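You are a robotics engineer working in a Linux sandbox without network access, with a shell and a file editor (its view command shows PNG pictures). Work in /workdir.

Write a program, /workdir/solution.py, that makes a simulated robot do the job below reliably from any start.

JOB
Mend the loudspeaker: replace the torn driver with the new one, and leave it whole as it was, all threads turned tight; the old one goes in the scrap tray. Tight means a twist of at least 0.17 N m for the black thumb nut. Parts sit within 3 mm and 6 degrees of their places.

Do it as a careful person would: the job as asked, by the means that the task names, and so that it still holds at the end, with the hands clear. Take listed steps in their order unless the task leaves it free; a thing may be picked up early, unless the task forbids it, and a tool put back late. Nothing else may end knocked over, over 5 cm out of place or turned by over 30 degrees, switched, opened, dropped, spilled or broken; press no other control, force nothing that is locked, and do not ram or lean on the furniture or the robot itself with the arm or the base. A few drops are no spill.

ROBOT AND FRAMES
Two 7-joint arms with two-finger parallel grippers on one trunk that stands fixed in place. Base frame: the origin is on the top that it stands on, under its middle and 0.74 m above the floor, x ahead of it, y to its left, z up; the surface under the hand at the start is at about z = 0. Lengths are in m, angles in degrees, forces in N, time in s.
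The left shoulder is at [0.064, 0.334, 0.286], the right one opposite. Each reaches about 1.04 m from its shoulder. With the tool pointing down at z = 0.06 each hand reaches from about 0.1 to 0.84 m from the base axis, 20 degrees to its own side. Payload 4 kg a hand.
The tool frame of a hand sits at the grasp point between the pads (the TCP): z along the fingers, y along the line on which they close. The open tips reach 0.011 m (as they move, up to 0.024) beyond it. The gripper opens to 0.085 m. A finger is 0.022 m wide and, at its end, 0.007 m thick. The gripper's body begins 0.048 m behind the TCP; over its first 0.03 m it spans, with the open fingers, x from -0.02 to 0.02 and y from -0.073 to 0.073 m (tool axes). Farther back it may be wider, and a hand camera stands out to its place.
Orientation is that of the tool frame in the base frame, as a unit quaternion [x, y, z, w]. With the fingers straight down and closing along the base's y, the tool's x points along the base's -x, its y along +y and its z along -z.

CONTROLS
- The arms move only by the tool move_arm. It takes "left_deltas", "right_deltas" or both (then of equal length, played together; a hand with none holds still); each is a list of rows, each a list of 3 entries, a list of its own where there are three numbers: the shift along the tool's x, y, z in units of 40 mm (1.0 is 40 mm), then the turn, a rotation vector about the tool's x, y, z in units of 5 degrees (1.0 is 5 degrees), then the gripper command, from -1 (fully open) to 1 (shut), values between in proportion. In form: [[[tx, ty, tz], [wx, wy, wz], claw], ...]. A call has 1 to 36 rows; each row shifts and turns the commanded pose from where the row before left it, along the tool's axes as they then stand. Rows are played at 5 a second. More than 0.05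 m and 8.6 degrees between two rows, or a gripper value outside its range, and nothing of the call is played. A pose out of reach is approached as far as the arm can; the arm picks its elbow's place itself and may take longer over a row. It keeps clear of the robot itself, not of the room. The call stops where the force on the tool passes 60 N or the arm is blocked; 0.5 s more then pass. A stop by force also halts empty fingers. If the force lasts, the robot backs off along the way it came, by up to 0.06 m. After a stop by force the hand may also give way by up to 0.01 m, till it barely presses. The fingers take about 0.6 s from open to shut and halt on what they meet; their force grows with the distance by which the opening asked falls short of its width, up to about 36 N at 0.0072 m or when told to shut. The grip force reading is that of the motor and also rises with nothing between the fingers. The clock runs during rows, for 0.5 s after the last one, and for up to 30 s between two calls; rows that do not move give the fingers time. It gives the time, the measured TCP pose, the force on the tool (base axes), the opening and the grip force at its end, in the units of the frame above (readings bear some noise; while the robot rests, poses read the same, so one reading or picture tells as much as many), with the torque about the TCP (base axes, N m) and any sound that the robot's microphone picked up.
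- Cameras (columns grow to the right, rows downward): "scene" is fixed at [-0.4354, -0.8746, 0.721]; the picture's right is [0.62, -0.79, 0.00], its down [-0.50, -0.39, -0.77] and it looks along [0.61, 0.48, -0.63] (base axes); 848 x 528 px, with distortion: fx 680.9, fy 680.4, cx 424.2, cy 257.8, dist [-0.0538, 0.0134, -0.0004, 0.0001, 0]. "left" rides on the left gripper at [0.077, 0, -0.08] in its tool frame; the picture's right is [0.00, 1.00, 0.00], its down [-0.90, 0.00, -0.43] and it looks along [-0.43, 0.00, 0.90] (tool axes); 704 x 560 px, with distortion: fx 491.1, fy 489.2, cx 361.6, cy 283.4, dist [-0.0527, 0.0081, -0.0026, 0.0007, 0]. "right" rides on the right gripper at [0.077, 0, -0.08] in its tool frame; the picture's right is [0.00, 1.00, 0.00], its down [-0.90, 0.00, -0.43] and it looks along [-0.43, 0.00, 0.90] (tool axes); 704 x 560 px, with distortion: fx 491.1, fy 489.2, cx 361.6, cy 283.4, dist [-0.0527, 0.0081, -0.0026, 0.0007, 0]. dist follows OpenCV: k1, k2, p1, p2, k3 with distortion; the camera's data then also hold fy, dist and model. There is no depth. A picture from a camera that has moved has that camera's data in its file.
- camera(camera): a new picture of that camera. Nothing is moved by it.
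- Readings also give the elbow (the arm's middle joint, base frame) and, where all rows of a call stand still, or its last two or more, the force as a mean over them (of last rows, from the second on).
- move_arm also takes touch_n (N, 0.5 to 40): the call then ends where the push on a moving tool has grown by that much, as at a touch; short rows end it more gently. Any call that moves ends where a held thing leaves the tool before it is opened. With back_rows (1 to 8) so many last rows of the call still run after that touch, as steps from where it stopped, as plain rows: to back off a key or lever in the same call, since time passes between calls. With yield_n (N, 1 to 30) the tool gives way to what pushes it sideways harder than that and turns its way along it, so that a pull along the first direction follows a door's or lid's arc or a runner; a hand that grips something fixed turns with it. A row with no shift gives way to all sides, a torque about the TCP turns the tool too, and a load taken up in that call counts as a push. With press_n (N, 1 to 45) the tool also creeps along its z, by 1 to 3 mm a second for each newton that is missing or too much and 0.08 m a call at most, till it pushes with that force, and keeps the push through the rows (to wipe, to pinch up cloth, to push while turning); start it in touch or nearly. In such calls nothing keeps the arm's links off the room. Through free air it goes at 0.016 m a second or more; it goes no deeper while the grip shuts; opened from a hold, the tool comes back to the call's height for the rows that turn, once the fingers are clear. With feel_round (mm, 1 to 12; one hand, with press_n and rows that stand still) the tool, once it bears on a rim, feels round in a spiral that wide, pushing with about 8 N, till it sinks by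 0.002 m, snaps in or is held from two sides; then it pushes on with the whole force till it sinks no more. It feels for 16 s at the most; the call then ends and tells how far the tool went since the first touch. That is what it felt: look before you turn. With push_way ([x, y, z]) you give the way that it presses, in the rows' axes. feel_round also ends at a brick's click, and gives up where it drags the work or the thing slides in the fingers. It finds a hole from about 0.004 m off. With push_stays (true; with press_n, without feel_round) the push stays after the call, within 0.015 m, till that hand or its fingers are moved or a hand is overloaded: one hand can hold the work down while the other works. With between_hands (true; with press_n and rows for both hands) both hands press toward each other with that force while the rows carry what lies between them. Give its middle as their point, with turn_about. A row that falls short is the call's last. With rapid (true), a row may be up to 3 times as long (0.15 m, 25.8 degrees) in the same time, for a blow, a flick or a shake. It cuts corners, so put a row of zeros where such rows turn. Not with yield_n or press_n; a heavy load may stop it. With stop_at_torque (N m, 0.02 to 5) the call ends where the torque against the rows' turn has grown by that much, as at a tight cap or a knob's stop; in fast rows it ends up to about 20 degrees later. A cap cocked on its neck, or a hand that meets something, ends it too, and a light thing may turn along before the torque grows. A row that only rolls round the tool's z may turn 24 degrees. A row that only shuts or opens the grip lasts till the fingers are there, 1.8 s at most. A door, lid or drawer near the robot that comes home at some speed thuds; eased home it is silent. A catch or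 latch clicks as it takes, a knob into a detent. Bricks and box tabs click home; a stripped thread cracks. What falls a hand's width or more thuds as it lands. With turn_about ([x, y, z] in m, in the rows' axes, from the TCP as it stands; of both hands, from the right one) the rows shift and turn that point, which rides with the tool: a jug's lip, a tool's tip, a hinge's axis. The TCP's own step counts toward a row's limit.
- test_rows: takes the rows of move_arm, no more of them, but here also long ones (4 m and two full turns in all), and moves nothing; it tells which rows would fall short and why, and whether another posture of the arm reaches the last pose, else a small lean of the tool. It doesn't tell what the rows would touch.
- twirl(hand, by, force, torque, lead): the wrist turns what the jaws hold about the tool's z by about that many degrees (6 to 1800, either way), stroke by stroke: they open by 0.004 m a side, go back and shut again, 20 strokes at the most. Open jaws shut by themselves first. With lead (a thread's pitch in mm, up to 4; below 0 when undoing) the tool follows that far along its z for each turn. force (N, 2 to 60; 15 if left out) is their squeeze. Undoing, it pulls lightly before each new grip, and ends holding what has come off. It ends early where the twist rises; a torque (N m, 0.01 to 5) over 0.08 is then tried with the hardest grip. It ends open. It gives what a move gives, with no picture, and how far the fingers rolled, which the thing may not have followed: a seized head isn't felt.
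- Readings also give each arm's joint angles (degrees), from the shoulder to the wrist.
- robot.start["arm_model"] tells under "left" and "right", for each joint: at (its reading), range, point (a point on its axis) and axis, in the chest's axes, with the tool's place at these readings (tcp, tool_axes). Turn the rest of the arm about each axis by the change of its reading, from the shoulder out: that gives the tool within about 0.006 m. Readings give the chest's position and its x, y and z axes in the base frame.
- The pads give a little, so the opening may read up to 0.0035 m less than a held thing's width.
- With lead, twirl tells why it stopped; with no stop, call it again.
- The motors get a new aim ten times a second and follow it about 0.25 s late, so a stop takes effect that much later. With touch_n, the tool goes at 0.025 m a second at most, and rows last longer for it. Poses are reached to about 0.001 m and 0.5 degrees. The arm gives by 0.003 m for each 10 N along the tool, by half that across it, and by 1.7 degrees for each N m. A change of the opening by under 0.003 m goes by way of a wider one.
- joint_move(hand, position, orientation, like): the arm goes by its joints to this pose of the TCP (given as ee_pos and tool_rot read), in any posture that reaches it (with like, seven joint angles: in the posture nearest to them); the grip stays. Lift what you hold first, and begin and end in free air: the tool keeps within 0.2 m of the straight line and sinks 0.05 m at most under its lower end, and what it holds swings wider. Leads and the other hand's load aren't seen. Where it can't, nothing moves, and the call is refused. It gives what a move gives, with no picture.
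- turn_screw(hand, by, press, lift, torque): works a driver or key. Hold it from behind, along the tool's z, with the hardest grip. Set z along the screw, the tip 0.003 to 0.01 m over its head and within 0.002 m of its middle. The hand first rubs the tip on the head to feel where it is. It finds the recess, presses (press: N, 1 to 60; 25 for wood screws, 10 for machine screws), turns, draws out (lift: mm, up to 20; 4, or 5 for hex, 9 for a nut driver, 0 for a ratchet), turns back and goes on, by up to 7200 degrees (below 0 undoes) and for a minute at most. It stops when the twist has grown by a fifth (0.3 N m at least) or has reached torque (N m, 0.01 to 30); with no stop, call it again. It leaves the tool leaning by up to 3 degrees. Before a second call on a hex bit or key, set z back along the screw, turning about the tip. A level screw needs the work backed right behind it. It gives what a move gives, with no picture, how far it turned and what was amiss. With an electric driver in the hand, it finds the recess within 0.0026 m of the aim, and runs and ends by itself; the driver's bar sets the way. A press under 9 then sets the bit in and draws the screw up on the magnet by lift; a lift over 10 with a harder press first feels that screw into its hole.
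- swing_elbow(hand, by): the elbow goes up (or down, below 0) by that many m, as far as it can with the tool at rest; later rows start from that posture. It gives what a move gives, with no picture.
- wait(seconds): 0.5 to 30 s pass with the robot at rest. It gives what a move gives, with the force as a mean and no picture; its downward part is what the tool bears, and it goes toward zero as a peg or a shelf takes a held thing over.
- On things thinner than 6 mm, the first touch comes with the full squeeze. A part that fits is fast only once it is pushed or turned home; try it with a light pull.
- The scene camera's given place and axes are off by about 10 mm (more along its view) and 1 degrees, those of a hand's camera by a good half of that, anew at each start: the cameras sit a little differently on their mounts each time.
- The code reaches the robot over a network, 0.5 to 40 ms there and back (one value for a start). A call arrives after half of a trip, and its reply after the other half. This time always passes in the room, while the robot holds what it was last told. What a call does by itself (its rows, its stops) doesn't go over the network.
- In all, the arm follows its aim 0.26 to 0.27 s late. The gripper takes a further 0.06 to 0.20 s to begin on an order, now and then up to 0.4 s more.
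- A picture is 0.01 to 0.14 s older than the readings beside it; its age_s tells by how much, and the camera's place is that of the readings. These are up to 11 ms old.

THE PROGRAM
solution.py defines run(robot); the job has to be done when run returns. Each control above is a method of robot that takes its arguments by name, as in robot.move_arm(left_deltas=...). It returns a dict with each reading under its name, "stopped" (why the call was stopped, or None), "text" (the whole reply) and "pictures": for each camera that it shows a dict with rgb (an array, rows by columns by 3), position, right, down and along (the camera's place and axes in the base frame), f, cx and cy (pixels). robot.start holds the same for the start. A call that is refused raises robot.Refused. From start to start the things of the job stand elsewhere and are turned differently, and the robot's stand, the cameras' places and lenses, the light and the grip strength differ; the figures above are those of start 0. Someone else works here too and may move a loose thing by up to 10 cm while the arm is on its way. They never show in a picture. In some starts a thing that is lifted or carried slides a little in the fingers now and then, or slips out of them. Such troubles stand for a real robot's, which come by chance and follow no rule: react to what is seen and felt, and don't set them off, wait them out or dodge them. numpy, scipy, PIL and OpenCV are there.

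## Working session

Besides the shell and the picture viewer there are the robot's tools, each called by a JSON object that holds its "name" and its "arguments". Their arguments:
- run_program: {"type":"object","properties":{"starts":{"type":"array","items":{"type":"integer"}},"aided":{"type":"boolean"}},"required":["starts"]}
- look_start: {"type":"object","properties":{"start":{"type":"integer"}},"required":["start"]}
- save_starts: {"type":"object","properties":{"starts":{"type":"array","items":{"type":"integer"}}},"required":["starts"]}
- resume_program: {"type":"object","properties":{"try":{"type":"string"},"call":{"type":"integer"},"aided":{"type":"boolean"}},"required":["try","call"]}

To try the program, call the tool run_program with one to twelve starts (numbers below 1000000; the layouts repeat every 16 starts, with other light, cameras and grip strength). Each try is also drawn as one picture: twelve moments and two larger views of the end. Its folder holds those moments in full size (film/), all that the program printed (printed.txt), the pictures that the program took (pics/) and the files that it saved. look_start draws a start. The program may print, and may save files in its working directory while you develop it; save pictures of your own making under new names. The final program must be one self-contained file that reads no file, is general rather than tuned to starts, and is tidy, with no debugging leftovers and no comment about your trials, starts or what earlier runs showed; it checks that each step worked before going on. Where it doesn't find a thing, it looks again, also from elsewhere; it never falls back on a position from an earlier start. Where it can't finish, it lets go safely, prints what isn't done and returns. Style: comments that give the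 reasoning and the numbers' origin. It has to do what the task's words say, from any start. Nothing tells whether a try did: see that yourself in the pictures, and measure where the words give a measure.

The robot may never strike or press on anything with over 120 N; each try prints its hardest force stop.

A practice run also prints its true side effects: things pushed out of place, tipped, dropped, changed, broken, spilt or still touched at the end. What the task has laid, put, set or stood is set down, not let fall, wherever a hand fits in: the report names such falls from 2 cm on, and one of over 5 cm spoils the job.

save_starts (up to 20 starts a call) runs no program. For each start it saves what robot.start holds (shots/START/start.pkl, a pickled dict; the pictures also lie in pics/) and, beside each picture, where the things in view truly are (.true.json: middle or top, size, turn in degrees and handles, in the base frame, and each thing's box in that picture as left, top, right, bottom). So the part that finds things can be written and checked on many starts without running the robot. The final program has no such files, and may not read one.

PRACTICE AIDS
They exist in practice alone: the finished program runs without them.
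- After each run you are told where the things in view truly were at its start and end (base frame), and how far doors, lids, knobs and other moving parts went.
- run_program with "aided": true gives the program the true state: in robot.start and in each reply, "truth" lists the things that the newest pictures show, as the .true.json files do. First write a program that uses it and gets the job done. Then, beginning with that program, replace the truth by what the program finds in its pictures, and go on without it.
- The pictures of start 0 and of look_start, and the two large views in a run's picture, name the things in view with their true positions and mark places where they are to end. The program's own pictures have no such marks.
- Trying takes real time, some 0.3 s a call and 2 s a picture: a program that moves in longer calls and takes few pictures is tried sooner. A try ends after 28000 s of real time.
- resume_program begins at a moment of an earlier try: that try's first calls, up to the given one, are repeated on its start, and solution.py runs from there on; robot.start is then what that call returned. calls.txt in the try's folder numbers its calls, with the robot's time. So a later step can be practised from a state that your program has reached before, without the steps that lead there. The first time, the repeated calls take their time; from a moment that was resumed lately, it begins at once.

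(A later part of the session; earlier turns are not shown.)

```bash
cd /workdir; wc dev/src/*; cat dev/src/a_head.py dev/src/b_vision.py
```

```text
   165    901   6704 dev/src/a_head.py
   323   2117  16738 dev/src/b_vision.py
   338   2178  17300 dev/src/c_arm.py
   176   1189   9775 dev/src/d_bench.py
   153    934   7908 dev/src/e_pilot.py
   251   1445  13144 dev/src/f_scout.py
   436   2397  20715 dev/src/g_job.py
   114   1026   8487 dev/src/z_dev.py
  1956  12187 100771 total
"""Mend the loudspeaker: swap its torn driver for the new one.

From the bottom up it is made of cabinet, driver, spacer ring, grille and three thumb nuts.
The nuts, the grille and the ring are parked on the table, the torn driver goes into the scrap
tray, and all is put together again round the new driver.

Lengths are in m and angles in degrees, in the robot's base frame. A tool pose is the row
(x, y, z, yaw, tilt), see down(). The parts' sizes were measured in close-up pictures.
"""
import re
from contextlib import suppress
from dataclasses import dataclass
from functools import cached_property, partial

import cv2
import numpy as np
from scipy import ndimage
from scipy.optimize import least_squares
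from scipy.spatial import cKDTree
from scipy.spatial.transform import Rotation

UP = np.array([0.0, 0.0, 1.0])


class Trouble(Exception):
    """A step did not work; the text says what was seen or felt."""


class Dropped(Trouble):
    """The fingers no longer hold their part."""


class Replan(Trouble):
    """Nothing is amiss, but the plan no longer fits and has to be made anew."""


class NoWay(Trouble):
    """No pose is left that would do."""


# ---------------------------------------------------------------- geometry

def wrap(angle, period=360):
    return (angle + period / 2) % period - period / 2


def length(vectors):
    return np.linalg.norm(vectors, axis=-1)


def heading(angle):
    return np.stack([np.cos(np.radians(angle)), np.sin(np.radians(angle))], -1)


def bearing(vectors):
    return np.degrees(np.arctan2(vectors[..., 1], vectors[..., 0]))


def spin(yaw):
    return Rotation.from_euler("z", yaw, degrees=True).as_matrix()


def down(yaw, tilt=0.0):
    """Axes of a tool that points down with its camera towards yaw, tilted about the line on
    which the fingers close. Tilted so, the pads still lie flat on an upright round part."""
    angles = np.stack(np.broadcast_arrays(yaw, 180.0, tilt), -1)
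    return Rotation.from_euler("ZXY", angles, degrees=True).as_matrix()


def circle(radius, z, at=(0, 0), count=48):
    return np.c_[np.add(at, radius * heading(np.arange(count) * 360 / count)), np.full(count, z)]


def drum(radius, low, high, at=(0, 0)):
    return np.r_[circle(radius, low, at), circle(radius, high, at)]


def block(xs, ys, zs):
    return np.stack(np.meshgrid(xs, ys, zs, indexing="ij"), -1).reshape(-1, 3)


def rounded_box(half, height, radius):
    steps = np.linspace(0, 90, 4)
    corner = np.array([[*np.cos(np.radians(v)) * heading(u), np.sin(np.radians(v))]
                       for u in steps for v in steps])
    corner = corner * radius + np.array([half, half, height / 2]) - radius
    return np.concatenate([corner * s for s in block(*[(-1, 1)] * 3)]) + UP * height / 2


# ---------------------------------------------------------------- the things of the job

@dataclass(eq=False)
class Outline:
    """An edge that a thing shows: the rim of the union of some convex pieces, or (window) of
    what is seen through all of them. The picture's layer is higher inside if sign is 1,
    lower if it is -1, and either if it is 0."""
    pieces: list
    layer: str
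    sign: int
    window: bool = False


@dataclass(eq=False)
class Kind:
    """A sort of part, in a frame at its foot with z up along its axis."""
    outlines: list
    radius: float       # of all of it
    height: float
    width: float        # where it is gripped
    grip: float         # how high above its foot the finger ends grip it
    floor: float        # how low a tilted finger's corner may come there
    seat: float         # height of its foot in the loudspeaker
    entry: float        # height of its foot where it first could catch on the way in


CABINET_HALF, CABINET_TOP, STUD_TOP = 0.0651, 0.085, 0.102
STUDS = 0.044 * heading(np.array([90, 210, 330]))    # the terminals face the cabinet's -y
BOX = Outline([rounded_box(CABINET_HALF, CABINET_TOP, 0.0042)], "wood", 1)
BARE_STUDS = Outline([np.r_[drum(0.0029, CABINET_TOP, 0.1012, s), circle(0.0021, STUD_TOP, s)]
                      for s in STUDS], "warm", -1)
TRAY_HALF, TRAY_RIM, TRAY_FLOOR = np.array([0.07, 0.055]), 0.025, 0.004
TRAY = Outline([np.concatenate([circle(0.010, z, (TRAY_HALF - inset) * s[:2], 16)
                                for z, inset in ((0, 0.015), (TRAY_RIM, 0.010))
                                for s in block((-1, 1), (-1, 1), 0)])], "red", 1)

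# The nut's seat is where it rests on the start of its thread; six turns of 1 mm take it home.
# The finger ends grip it 3 mm above the grille's top, over which they sweep as it turns.
NUT_HOME, NUT_TURNS, PITCH, NUT_GRIP_Z = 0.089, 6, 0.001, 0.112
NUT = Kind([Outline([drum(0.0086, 0, 0.021), drum(0.0124, 0.021, 0.030)], "light", -1),
            Outline([circle(0.0048, 0.030)], "light", -1)],
           radius=0.0125, height=0.030, width=0.0245, grip=0.017, floor=0.017,
           seat=0.095, entry=STUD_TOP)
# A driver hangs in the cabinet's hole by its rim, which begins 26 mm above its foot.
DRIVER = Kind([Outline([np.r_[drum(0.0248, 0.026, 0.0362), circle(0.024, 0.037)]], "light", -1),
               Outline([circle(0.0221, 0.037), circle(0.0204, 0.0319)], "light", 1, True)],
              radius=0.025, height=0.037, width=0.050, grip=0.029, floor=0.0282,
              seat=0.059, entry=CABINET_TOP)
MAGNET = drum(0.0165, 0, 0.026)
# The ring's lowest 4 mm sit inside the driver's rim: fingers that went lower would take both.
RING = Kind([Outline([np.r_[drum(0.025, 0.004, 0.0124), circle(0.0244, 0.013)]], "red", 1),
             Outline([circle(0.018, 0.0127), circle(0.0171, 0.0003)], "red", -1, True)],
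            radius=0.025, height=0.013, width=0.050, grip=0.0057, floor=0.002,
            seat=0.092, entry=0.096)
# The grille is a cup with three lugs and, on its top, 61 holes in rings of 1, 6, 12, 18, 24.
LUGS = Outline([drum(0.009, 0, 0.004, s) for s in STUDS]
               + [drum(0.033, 0, 0.004), drum(0.0288, 0, 0.024)], "light", 0)
GRILLE = Kind([LUGS], radius=0.053, height=0.024, width=0.0578, grip=0.007, floor=0.0062,
              seat=CABINET_TOP, entry=STUD_TOP)
DOT_STEP = 0.00504
DOTS = np.concatenate([circle(DOT_STEP * k, GRILLE.height, count=max(1, 6 * k))
                       for k in range(5)]) @ spin(90).T


@dataclass(eq=False)
class Part:
    name: str
    kind: Kind
    socket: np.ndarray          # where its foot belongs, in the cabinet's frame
    mounted: bool = True
    foot: np.ndarray = None     # where it was last seen or set down; None in the hand
    yaw: float = 0.0
    last: np.ndarray = None     # where to begin looking for it if it is lost
    undone: float = 0.0         # how far a nut has been turned from tight


# ---------------------------------------------------------------- pictures

class Picture:
    """A picture with its camera. mount is the correction of a hand camera's seat: a shift
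    and a rotation vector (radians) in the camera's axes."""

    def __init__(self, data, mount=np.zeros(6)):
        self.data = data
        self.size = np.array(data["rgb"].shape[1::-1])
        self.focal = np.array([data["f"], data.get("fy", data["f"])])
        self.middle = np.array([data["cx"], data["cy"]])
        self.dist = np.array(data.get("dist", np.zeros(5)), float)
        self.hidden = np.zeros(data["rgb"].shape[:2], np.uint8)
        self.remount(mount)

    def remount(self, mount):
        given = Rotation.from_matrix(np.c_[self.data["right"], self.data["down"], self.data["along"]])
        self.place = np.array(self.data["position"]) + given.apply(mount[:3])
        self.axes = (given * Rotation.from_rotvec(mount[3:])).as_matrix()

    def ideal(self, points):
        """Where points would show without the lens's distortion, in focal lengths."""
        seen = (points - self.place) @ self.axes
        return seen[..., :2] / np.maximum(seen[..., 2:], 0.005)

    def pixel(self, points):
        x, y = np.moveaxis(self.ideal(points), -1, 0)
        k1, k2, p1, p2, k3 = self.dist
        r = np.minimum(x * x + y * y, 2)
        gain = 1 + r * (k1 + r * (k2 + r * k3))
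        return self.middle + self.focal * np.stack(
            [x * gain + 2 * p1 * x * y + p2 * (r + 2 * x * x),
             y * gain + p1 * (r + 2 * y * y) + 2 * p2 * x * y], -1)

    def rays(self, pixels):
        matrix = np.r_[np.c_[np.diag(self.focal), self.middle], [UP]]
        ideal = cv2.undistortPoints(np.reshape(pixels, (-1, 1, 2)), matrix, self.dist)[:, 0]
        return np.c_[ideal, np.ones(len(ideal))] @ self.axes.T

    def sample(self, image, points, outside=0.0):
        """The image's values where points show, and outside where they are not in view."""
        pixels = np.rint(self.pixel(points))
        inside = ((pixels >= 3) & (pixels < self.size - 3)).all(-1)
        column, row = np.moveaxis(np.clip(pixels, 0, self.size - 1).astype(int), -1, 0)
        return np.where(inside & (self.hidden[row, column] == 0), image[row, column], outside)

    def shows(self, points):
        return self.sample(self.hidden, points, 1) == 0

    def cover(self, pieces):
        """The pixels taken up by convex pieces, with a seam of 3 px for blur."""
        mask = np.zeros_like(self.hidden)
        for piece in pieces:
            ahead = piece[(piece - self.place) @ self.axes[:, 2] > 0.01]
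            if len(ahead):
                corners = np.clip(self.pixel(ahead), -5000, 5000).astype(np.int32)
                cv2.fillConvexPoly(mask, cv2.convexHull(corners), 1)
        return cv2.dilate(mask, np.ones((7, 7), np.uint8))

    @cached_property
    def layers(self):
        """Ratios of colours, which shade and exposure leave alone, and the brightness."""
        r, g, b = cv2.split(cv2.GaussianBlur(self.data["rgb"].astype(np.float32), (0, 0), 0.8))
        grey = (r + g + b) / 3
        warm, red = (r - b) / (r + b + 20), (r - g) / (r + g + 20)
        return {"warm": warm, "red": red, "grey": grey,
                "wood": warm - 3 * np.maximum(red - 0.5 * warm - 0.04, 0),    # warm, but not red
                "light": grey / (cv2.GaussianBlur(grey, (0, 0), 8) + 10)}

    # Under any of the lights, (warm, red) is about (0.35, 0.14) for the cabinet's wood,
    # (0.5, 0.08) for the new cone and (0.58, 0.53) for tray and ring; greys stay under 0.15.
    @cached_property
    def wood(self):
        warm, red = self.layers["warm"], self.layers["red"]
        return (warm > 0.2) & (red > 0.27 * warm) & (red < 0.62 * warm)

    @cached_property
    def yellow(self):
        return (self.layers["warm"] > 0.33) & (self.layers["red"] < 0.29 * self.layers["warm"])

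    @cached_property
    def red(self):
        return self.layers["red"] > 0.33

    def darkness(self, span):
        """How much darker a pixel is than what lies round it, for spots under span px."""
        grey = self.layers["grey"]
        return 1 - grey / (2 + cv2.morphologyEx(grey, cv2.MORPH_CLOSE, np.ones((span, span), np.uint8)))

    @cached_property
    def dots(self):
        """The middles of all small, dark, roundish spots."""
        _, _, stats, middles = cv2.connectedComponentsWithStats((self.darkness(23) > 0.35).astype(np.uint8))
        area = stats[:, cv2.CC_STAT_AREA]
        box = stats[:, cv2.CC_STAT_WIDTH] * stats[:, cv2.CC_STAT_HEIGHT]
        return middles[(area > 8) & (area < 350) & (area > 0.6 * box)]

    @cached_property
    def smooth(self):
        """Pixels without pattern or edge: the table has neither, floor and print have."""
        rough = cv2.GaussianBlur(np.abs(cv2.Laplacian(self.layers["light"], -1, ksize=3)), (0, 0), 2)
        return rough < max(0.05, 2 * np.percentile(rough, 20))

    @cached_property
    def tone(self):
        return cv2.GaussianBlur(self.layers["warm"], (0, 0), 2)

    def table(self, tone):
        """Pixels of bare table, whose warmth in this camera is tone. Paper, wall and robot
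        are warmer by about 0.06; shadows take away less than half of the light."""
        mask = self.smooth & (np.abs(self.tone - tone) < 0.032) & (self.hidden == 0)
        if not mask.any():
            return mask
        shade = self.layers["grey"] / np.median(self.layers["grey"][mask])
        return mask & (shade > 0.55) & (shade < 1.5)


def table_tone(pictures, probes):
    """The table's warmth, from probes most of which lie on it. It is the bluest thing there."""
    values = np.concatenate([p.sample(np.where(p.smooth & (p.layers["grey"] > 45), p.tone, np.nan),
                                      probes, np.nan) for p in pictures])
    values = values[values < 0.15]
    if len(values) < 20:
        return None
    return np.median(values[np.abs(values - np.percentile(values, 20)) < 0.025])


def silhouette(picture, piece):
    """A convex piece's rim as the camera sees it: its corners, those that follow them, and
    the outward normals in the picture."""
    ideal = picture.ideal(piece)
    first = cv2.convexHull(ideal.astype(np.float32), returnPoints=False)[:, 0]
    second = np.roll(first, -1)
    along = ideal[second] - ideal[first]
    return first, second, along[:, ::-1] * (1, -1) / (length(along)[:, None] + 1e-12)


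def rim_points(picture, outline, axes, foot):
    """Points on an outline, 4 px apart, in the thing's frame, with their normals."""
    placed = [piece @ axes.T + foot for piece in outline.pieces]
    rims = [silhouette(picture, piece) for piece in placed]
    points, normals = [], []
    for own, (first, second, normal) in enumerate(rims):
        ideal = picture.ideal(placed[own])
        run = np.r_[0, np.cumsum(length(ideal[second] - ideal[first]) * picture.focal[0] + 1e-9)]
        marks = np.arange(0, run[-1], max(4, run[-1] / 400))
        side = np.searchsorted(run, marks, "right") - 1
        part = ((marks - run[side]) / np.diff(run)[side])[:, None]
        local = outline.pieces[own][first[side]] * (1 - part) + outline.pieces[own][second[side]] * part
        seen = picture.ideal(local @ axes.T + foot)
        keep = np.ones(len(local), bool)
        for other, (corners, _, outward) in enumerate(rims):
            if other != own:
                beyond = ((seen[:, None] - picture.ideal(placed[other][corners])) * outward).sum(-1)
                beyond = beyond.max(1) * picture.focal[0]
                keep &= beyond < -1 if outline.window else beyond > 1
        points.append(local[keep])
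        normals.append(normal[side][keep])
    return np.concatenate(points), np.concatenate(normals)


def edge_offsets(picture, outline, pixels, normals, reach):
    """How far out along each normal the picture has its edge (px); nan where it has none."""
    if not len(pixels):
        return np.zeros(0)
    steps = np.arange(-reach - 3, reach + 3.1, 0.5)
    lines = (pixels[:, None] + normals[:, None] * steps[:, None]).astype(np.float32)
    values = cv2.remap(picture.layers[outline.layer], lines[..., 0], lines[..., 1],
                       cv2.INTER_LINEAR, borderMode=cv2.BORDER_REPLICATE)
    fall = -2 * ndimage.gaussian_filter1d(values, 1.5, axis=1, order=1)
    fall = outline.sign * fall if outline.sign else np.abs(fall)
    peak = (fall >= np.roll(fall, 1, 1)) & (fall >= np.roll(fall, -1, 1)) & (np.abs(steps) <= reach)
    # Of two edges the nearer one is liked better. Grain alone stays under 0.015 a pixel.
    merit = np.where(peak & (fall > 0.018), fall * (1 - 0.4 * (steps / reach) ** 2), 0)
    best = np.clip(merit.argmax(1), 1, len(steps) - 2)
    before, at, after = (fall[np.arange(len(best)), best + k] for k in (-1, 0, 1))
    offsets = steps[best] + 0.25 * (before - after) / np.minimum(before - 2 * at + after, -1e-9)
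    return np.where(merit.max(1) > 0, offsets, np.nan)


def fit(picture, outlines, place, guess, leeway, reach=14):
    """Lay outlines onto the picture's edges. place(values) gives the thing's axes and foot;
    the values stay within about leeway of guess. Returns them and, for each outline, the
    share of its visible points that lie on an edge (0 if hardly any are visible)."""
    guess, leeway = np.array(guess, float), np.array(leeway, float)
    scaled = np.zeros(len(guess))

    def project(points, scaled):
        axes, foot = place(guess + scaled * leeway)
        return picture.pixel(points @ axes.T + foot)

    def measure(span):
        axes, foot = place(guess + scaled * leeway)
        for outline in outlines:
            points, normals = rim_points(picture, outline, axes, foot)
            visible = picture.shows(points @ axes.T + foot)
            points, normals = points[visible], normals[visible]
            yield points, normals, edge_offsets(picture, outline, project(points, scaled), normals, span)

    for span in (reach, reach, reach / 2, 4, 3):
        points, normals, offsets = map(np.concatenate, zip(*measure(span)))
        found = ~np.isnan(offsets)
        points, normals, offsets = points[found], normals[found], offsets[found]
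        start = project(points, scaled)
        slope = np.stack([((project(points, scaled + 0.01 * unit) - start) * normals).sum(1) / 0.01
                          for unit in np.eye(len(guess))], 1)
        step = np.zeros(len(guess))
        for scale in np.geomspace(span, span / 4, 5):    # points far off the rest fade out
            weight = 1 / (1 + ((offsets - slope @ step) / scale) ** 2) ** 2
            step = np.linalg.solve((slope.T * weight) @ slope + np.eye(len(guess)),
                                   (slope.T * weight) @ offsets - scaled)
        scaled = scaled + step
    shares = [np.mean(np.abs(offsets) < 1.5) if len(offsets) > 5 else 0.0 for _, _, offsets in measure(3)]
    return guess + scaled * leeway, np.array(shares)


def standing(z):
    """place() for an upright thing with its foot at height z; the values are x, y, and if
    wanted the yaw and a rise."""
    return lambda values: (spin(sum(values[2:3])), np.array([*values[:2], z + sum(values[3:])]))


def match_dots(picture, axes, foot, reach):
    """Find the grille's holes within reach of where a pose has them. Returns the grille's
    shift and turn in that pose's frame, and the matched DOTS with their pixels; or None."""
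    if len(picture.dots) < 30:
        return None
    eye, rays = (picture.place - foot) @ axes, picture.rays(picture.dots) @ axes
    spots = (eye + rays * (GRILLE.height - eye[2]) / rays[:, 2:])[:, :2]
    tree, best = cKDTree(spots), None
    pattern = np.c_[DOTS[:, :2], np.ones(len(DOTS))]
    crowded = tree.query_ball_point(spots, 4.6 * DOT_STEP, return_length=True) >= 30
    # Any hole may pass for the middle one, so the true middle must get its chance to outdo it.
    for middle in spots[crowded & (length(spots) < reach + 4 * DOT_STEP)]:
        # Round the middle hole lies a hexagon, which gives the scale and the turn.
        gaps, nearest = tree.query(middle, 7)
        six = np.exp(6j * np.radians(bearing(spots[nearest[1:]] - middle))).sum()
        turn, scale = np.degrees(np.angle(six)) / 6 - 30, gaps[1:].mean() / DOT_STEP
        turn = wrap(turn, 60)
        if not 0.8 < scale < 1.2:
            continue
        mapping = np.r_[scale * spin(turn)[:2, :2].T, [middle]]
        for count in (19, 37, 61, 61):
            gaps, nearest = tree.query(pattern[:count] @ mapping)
            hit = np.flatnonzero(gaps < 0.0011)
            if len(hit) < 10:
                break
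            mapping = np.linalg.lstsq(pattern[hit], spots[nearest[hit]], rcond=None)[0]
        if len(hit) >= (34 if best is None else len(best[2]) + 1):
            best = middle, turn, DOTS[hit], picture.dots[nearest[hit]]
    return best if best is not None and length(best[0]) < reach else None


def fit_dots(picture, place, guess, leeway, points, pixels):
    def errors(scaled):
        axes, foot = place(guess + scaled * leeway)
        return np.r_[(picture.pixel(points @ axes.T + foot) - pixels).ravel(), scaled]
    return guess + least_squares(errors, np.zeros(len(guess)), loss="soft_l1").x * leeway


def seeds(picture, image, z, size, near, reach, least, allowed=lambda points: True):
    """Places within reach of near where a patch of that size at height z is rich in image."""
    step = size / 6
    line = np.arange(-reach, reach + step, step)
    grid = block(near[0] + line, near[1] + line, z)
    rich = ndimage.uniform_filter(picture.sample(image, grid).reshape(len(line), -1), 5).ravel()
    rich *= (length(grid[:, :2] - near[:2]) < reach) & allowed(grid)
    found = []
    while rich.max() > least and len(found) < 12:
        best = grid[rich.argmax(), :2]
        patch = (length(grid[:, :2] - best) < 0.7 * size) & (rich > 0.9 * rich.max())
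        found.append(grid[patch, :2].mean(0))
        rich[length(grid[:, :2] - best) < size] = 0
    return found


def beside(picture, outline, axes, foot, distance):
    """Points that show that far outside an outline (inside, if distance is below 0)."""
    points, normals = rim_points(picture, outline, axes, foot)
    keep = slice(None, None, max(1, len(points) // 40))
    return points[keep] @ axes.T + foot + distance * normals[keep] @ picture.axes[:, :2].T


def find_boxes(picture, outline, colour, table, near, reach, period):
    """Cabinets or trays within reach of near, as (score, (x, y, yaw)), the best first. The
    colour must fill the outline, and round it must be table: that rules out the leaflet's
    drawings and the wooden table next door. period is the shape's symmetry."""
    found = []
    shifts = block(*[np.arange(-0.06, 0.061, 0.006)] * 2, 0)[:, None]
    around = table.astype(np.float32) - colour
    for seed in seeds(picture, colour, 0.7 * outline.pieces[0][:, 2].max(), 0.1, near, reach, 0.25):
        best = (0, None)
        seam = max(0.011, 9 * length(picture.place - np.r_[seed, 0]) / picture.focal[0])
        for yaw in range(0, period, 10):
            inner, outer = (beside(picture, outline, spin(yaw), np.r_[seed, 0], d) for d in (-0.007, seam))
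            score = (np.maximum(picture.sample(around, outer + shifts, 0.3).mean(1), 0)
                     * picture.sample(colour, inner + shifts, 0.3).mean(1))
            if score.max() > best[0]:
                best = score.max(), np.r_[seed + shifts[score.argmax(), 0, :2], yaw]
        if best[0] > 0.2:
            found.append(best)
    found.sort(key=lambda item: -item[0])
    return [(score, pose) for k, (score, pose) in enumerate(found)
            if all(length(pose[:2] - other[:2]) > 0.12 for _, other in found[:k])]


def fit_part(picture, kind, foot, yaw=0.0, reach=14):
    """Foot and yaw of an upright part close to foot, or None."""
    if kind is GRILLE:
        match = match_dots(picture, spin(yaw), foot, reach * 0.0006)
        if match is None:
            return None
        guess = np.r_[foot[:2] + spin(yaw)[:2, :2] @ match[0], yaw + match[1]]
        values = fit_dots(picture, standing(foot[2]), guess, np.array([0.01, 0.01, 10]), *match[2:])
        # The holes repeat every 60 degrees and the lugs every 120: see which way these lie.
        turns = (0, -60 * np.sign(match[1] or 1))
        lugs = [fit(picture, [LUGS], standing(foot[2]), values + (0, 0, turn),
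                    (1e-5, 1e-5, 0.01), 4)[1][0] for turn in turns]
        return np.r_[values[:2], foot[2]], values[2] + turns[int(lugs[1] > lugs[0] + 0.08)]
    values, shares = fit(picture, kind.outlines, standing(foot[2]), foot[:2], (0.01, 0.01), reach)
    return (np.r_[values, foot[2]], yaw) if shares[0] > 0.55 and shares[1] > 0.45 else None
```

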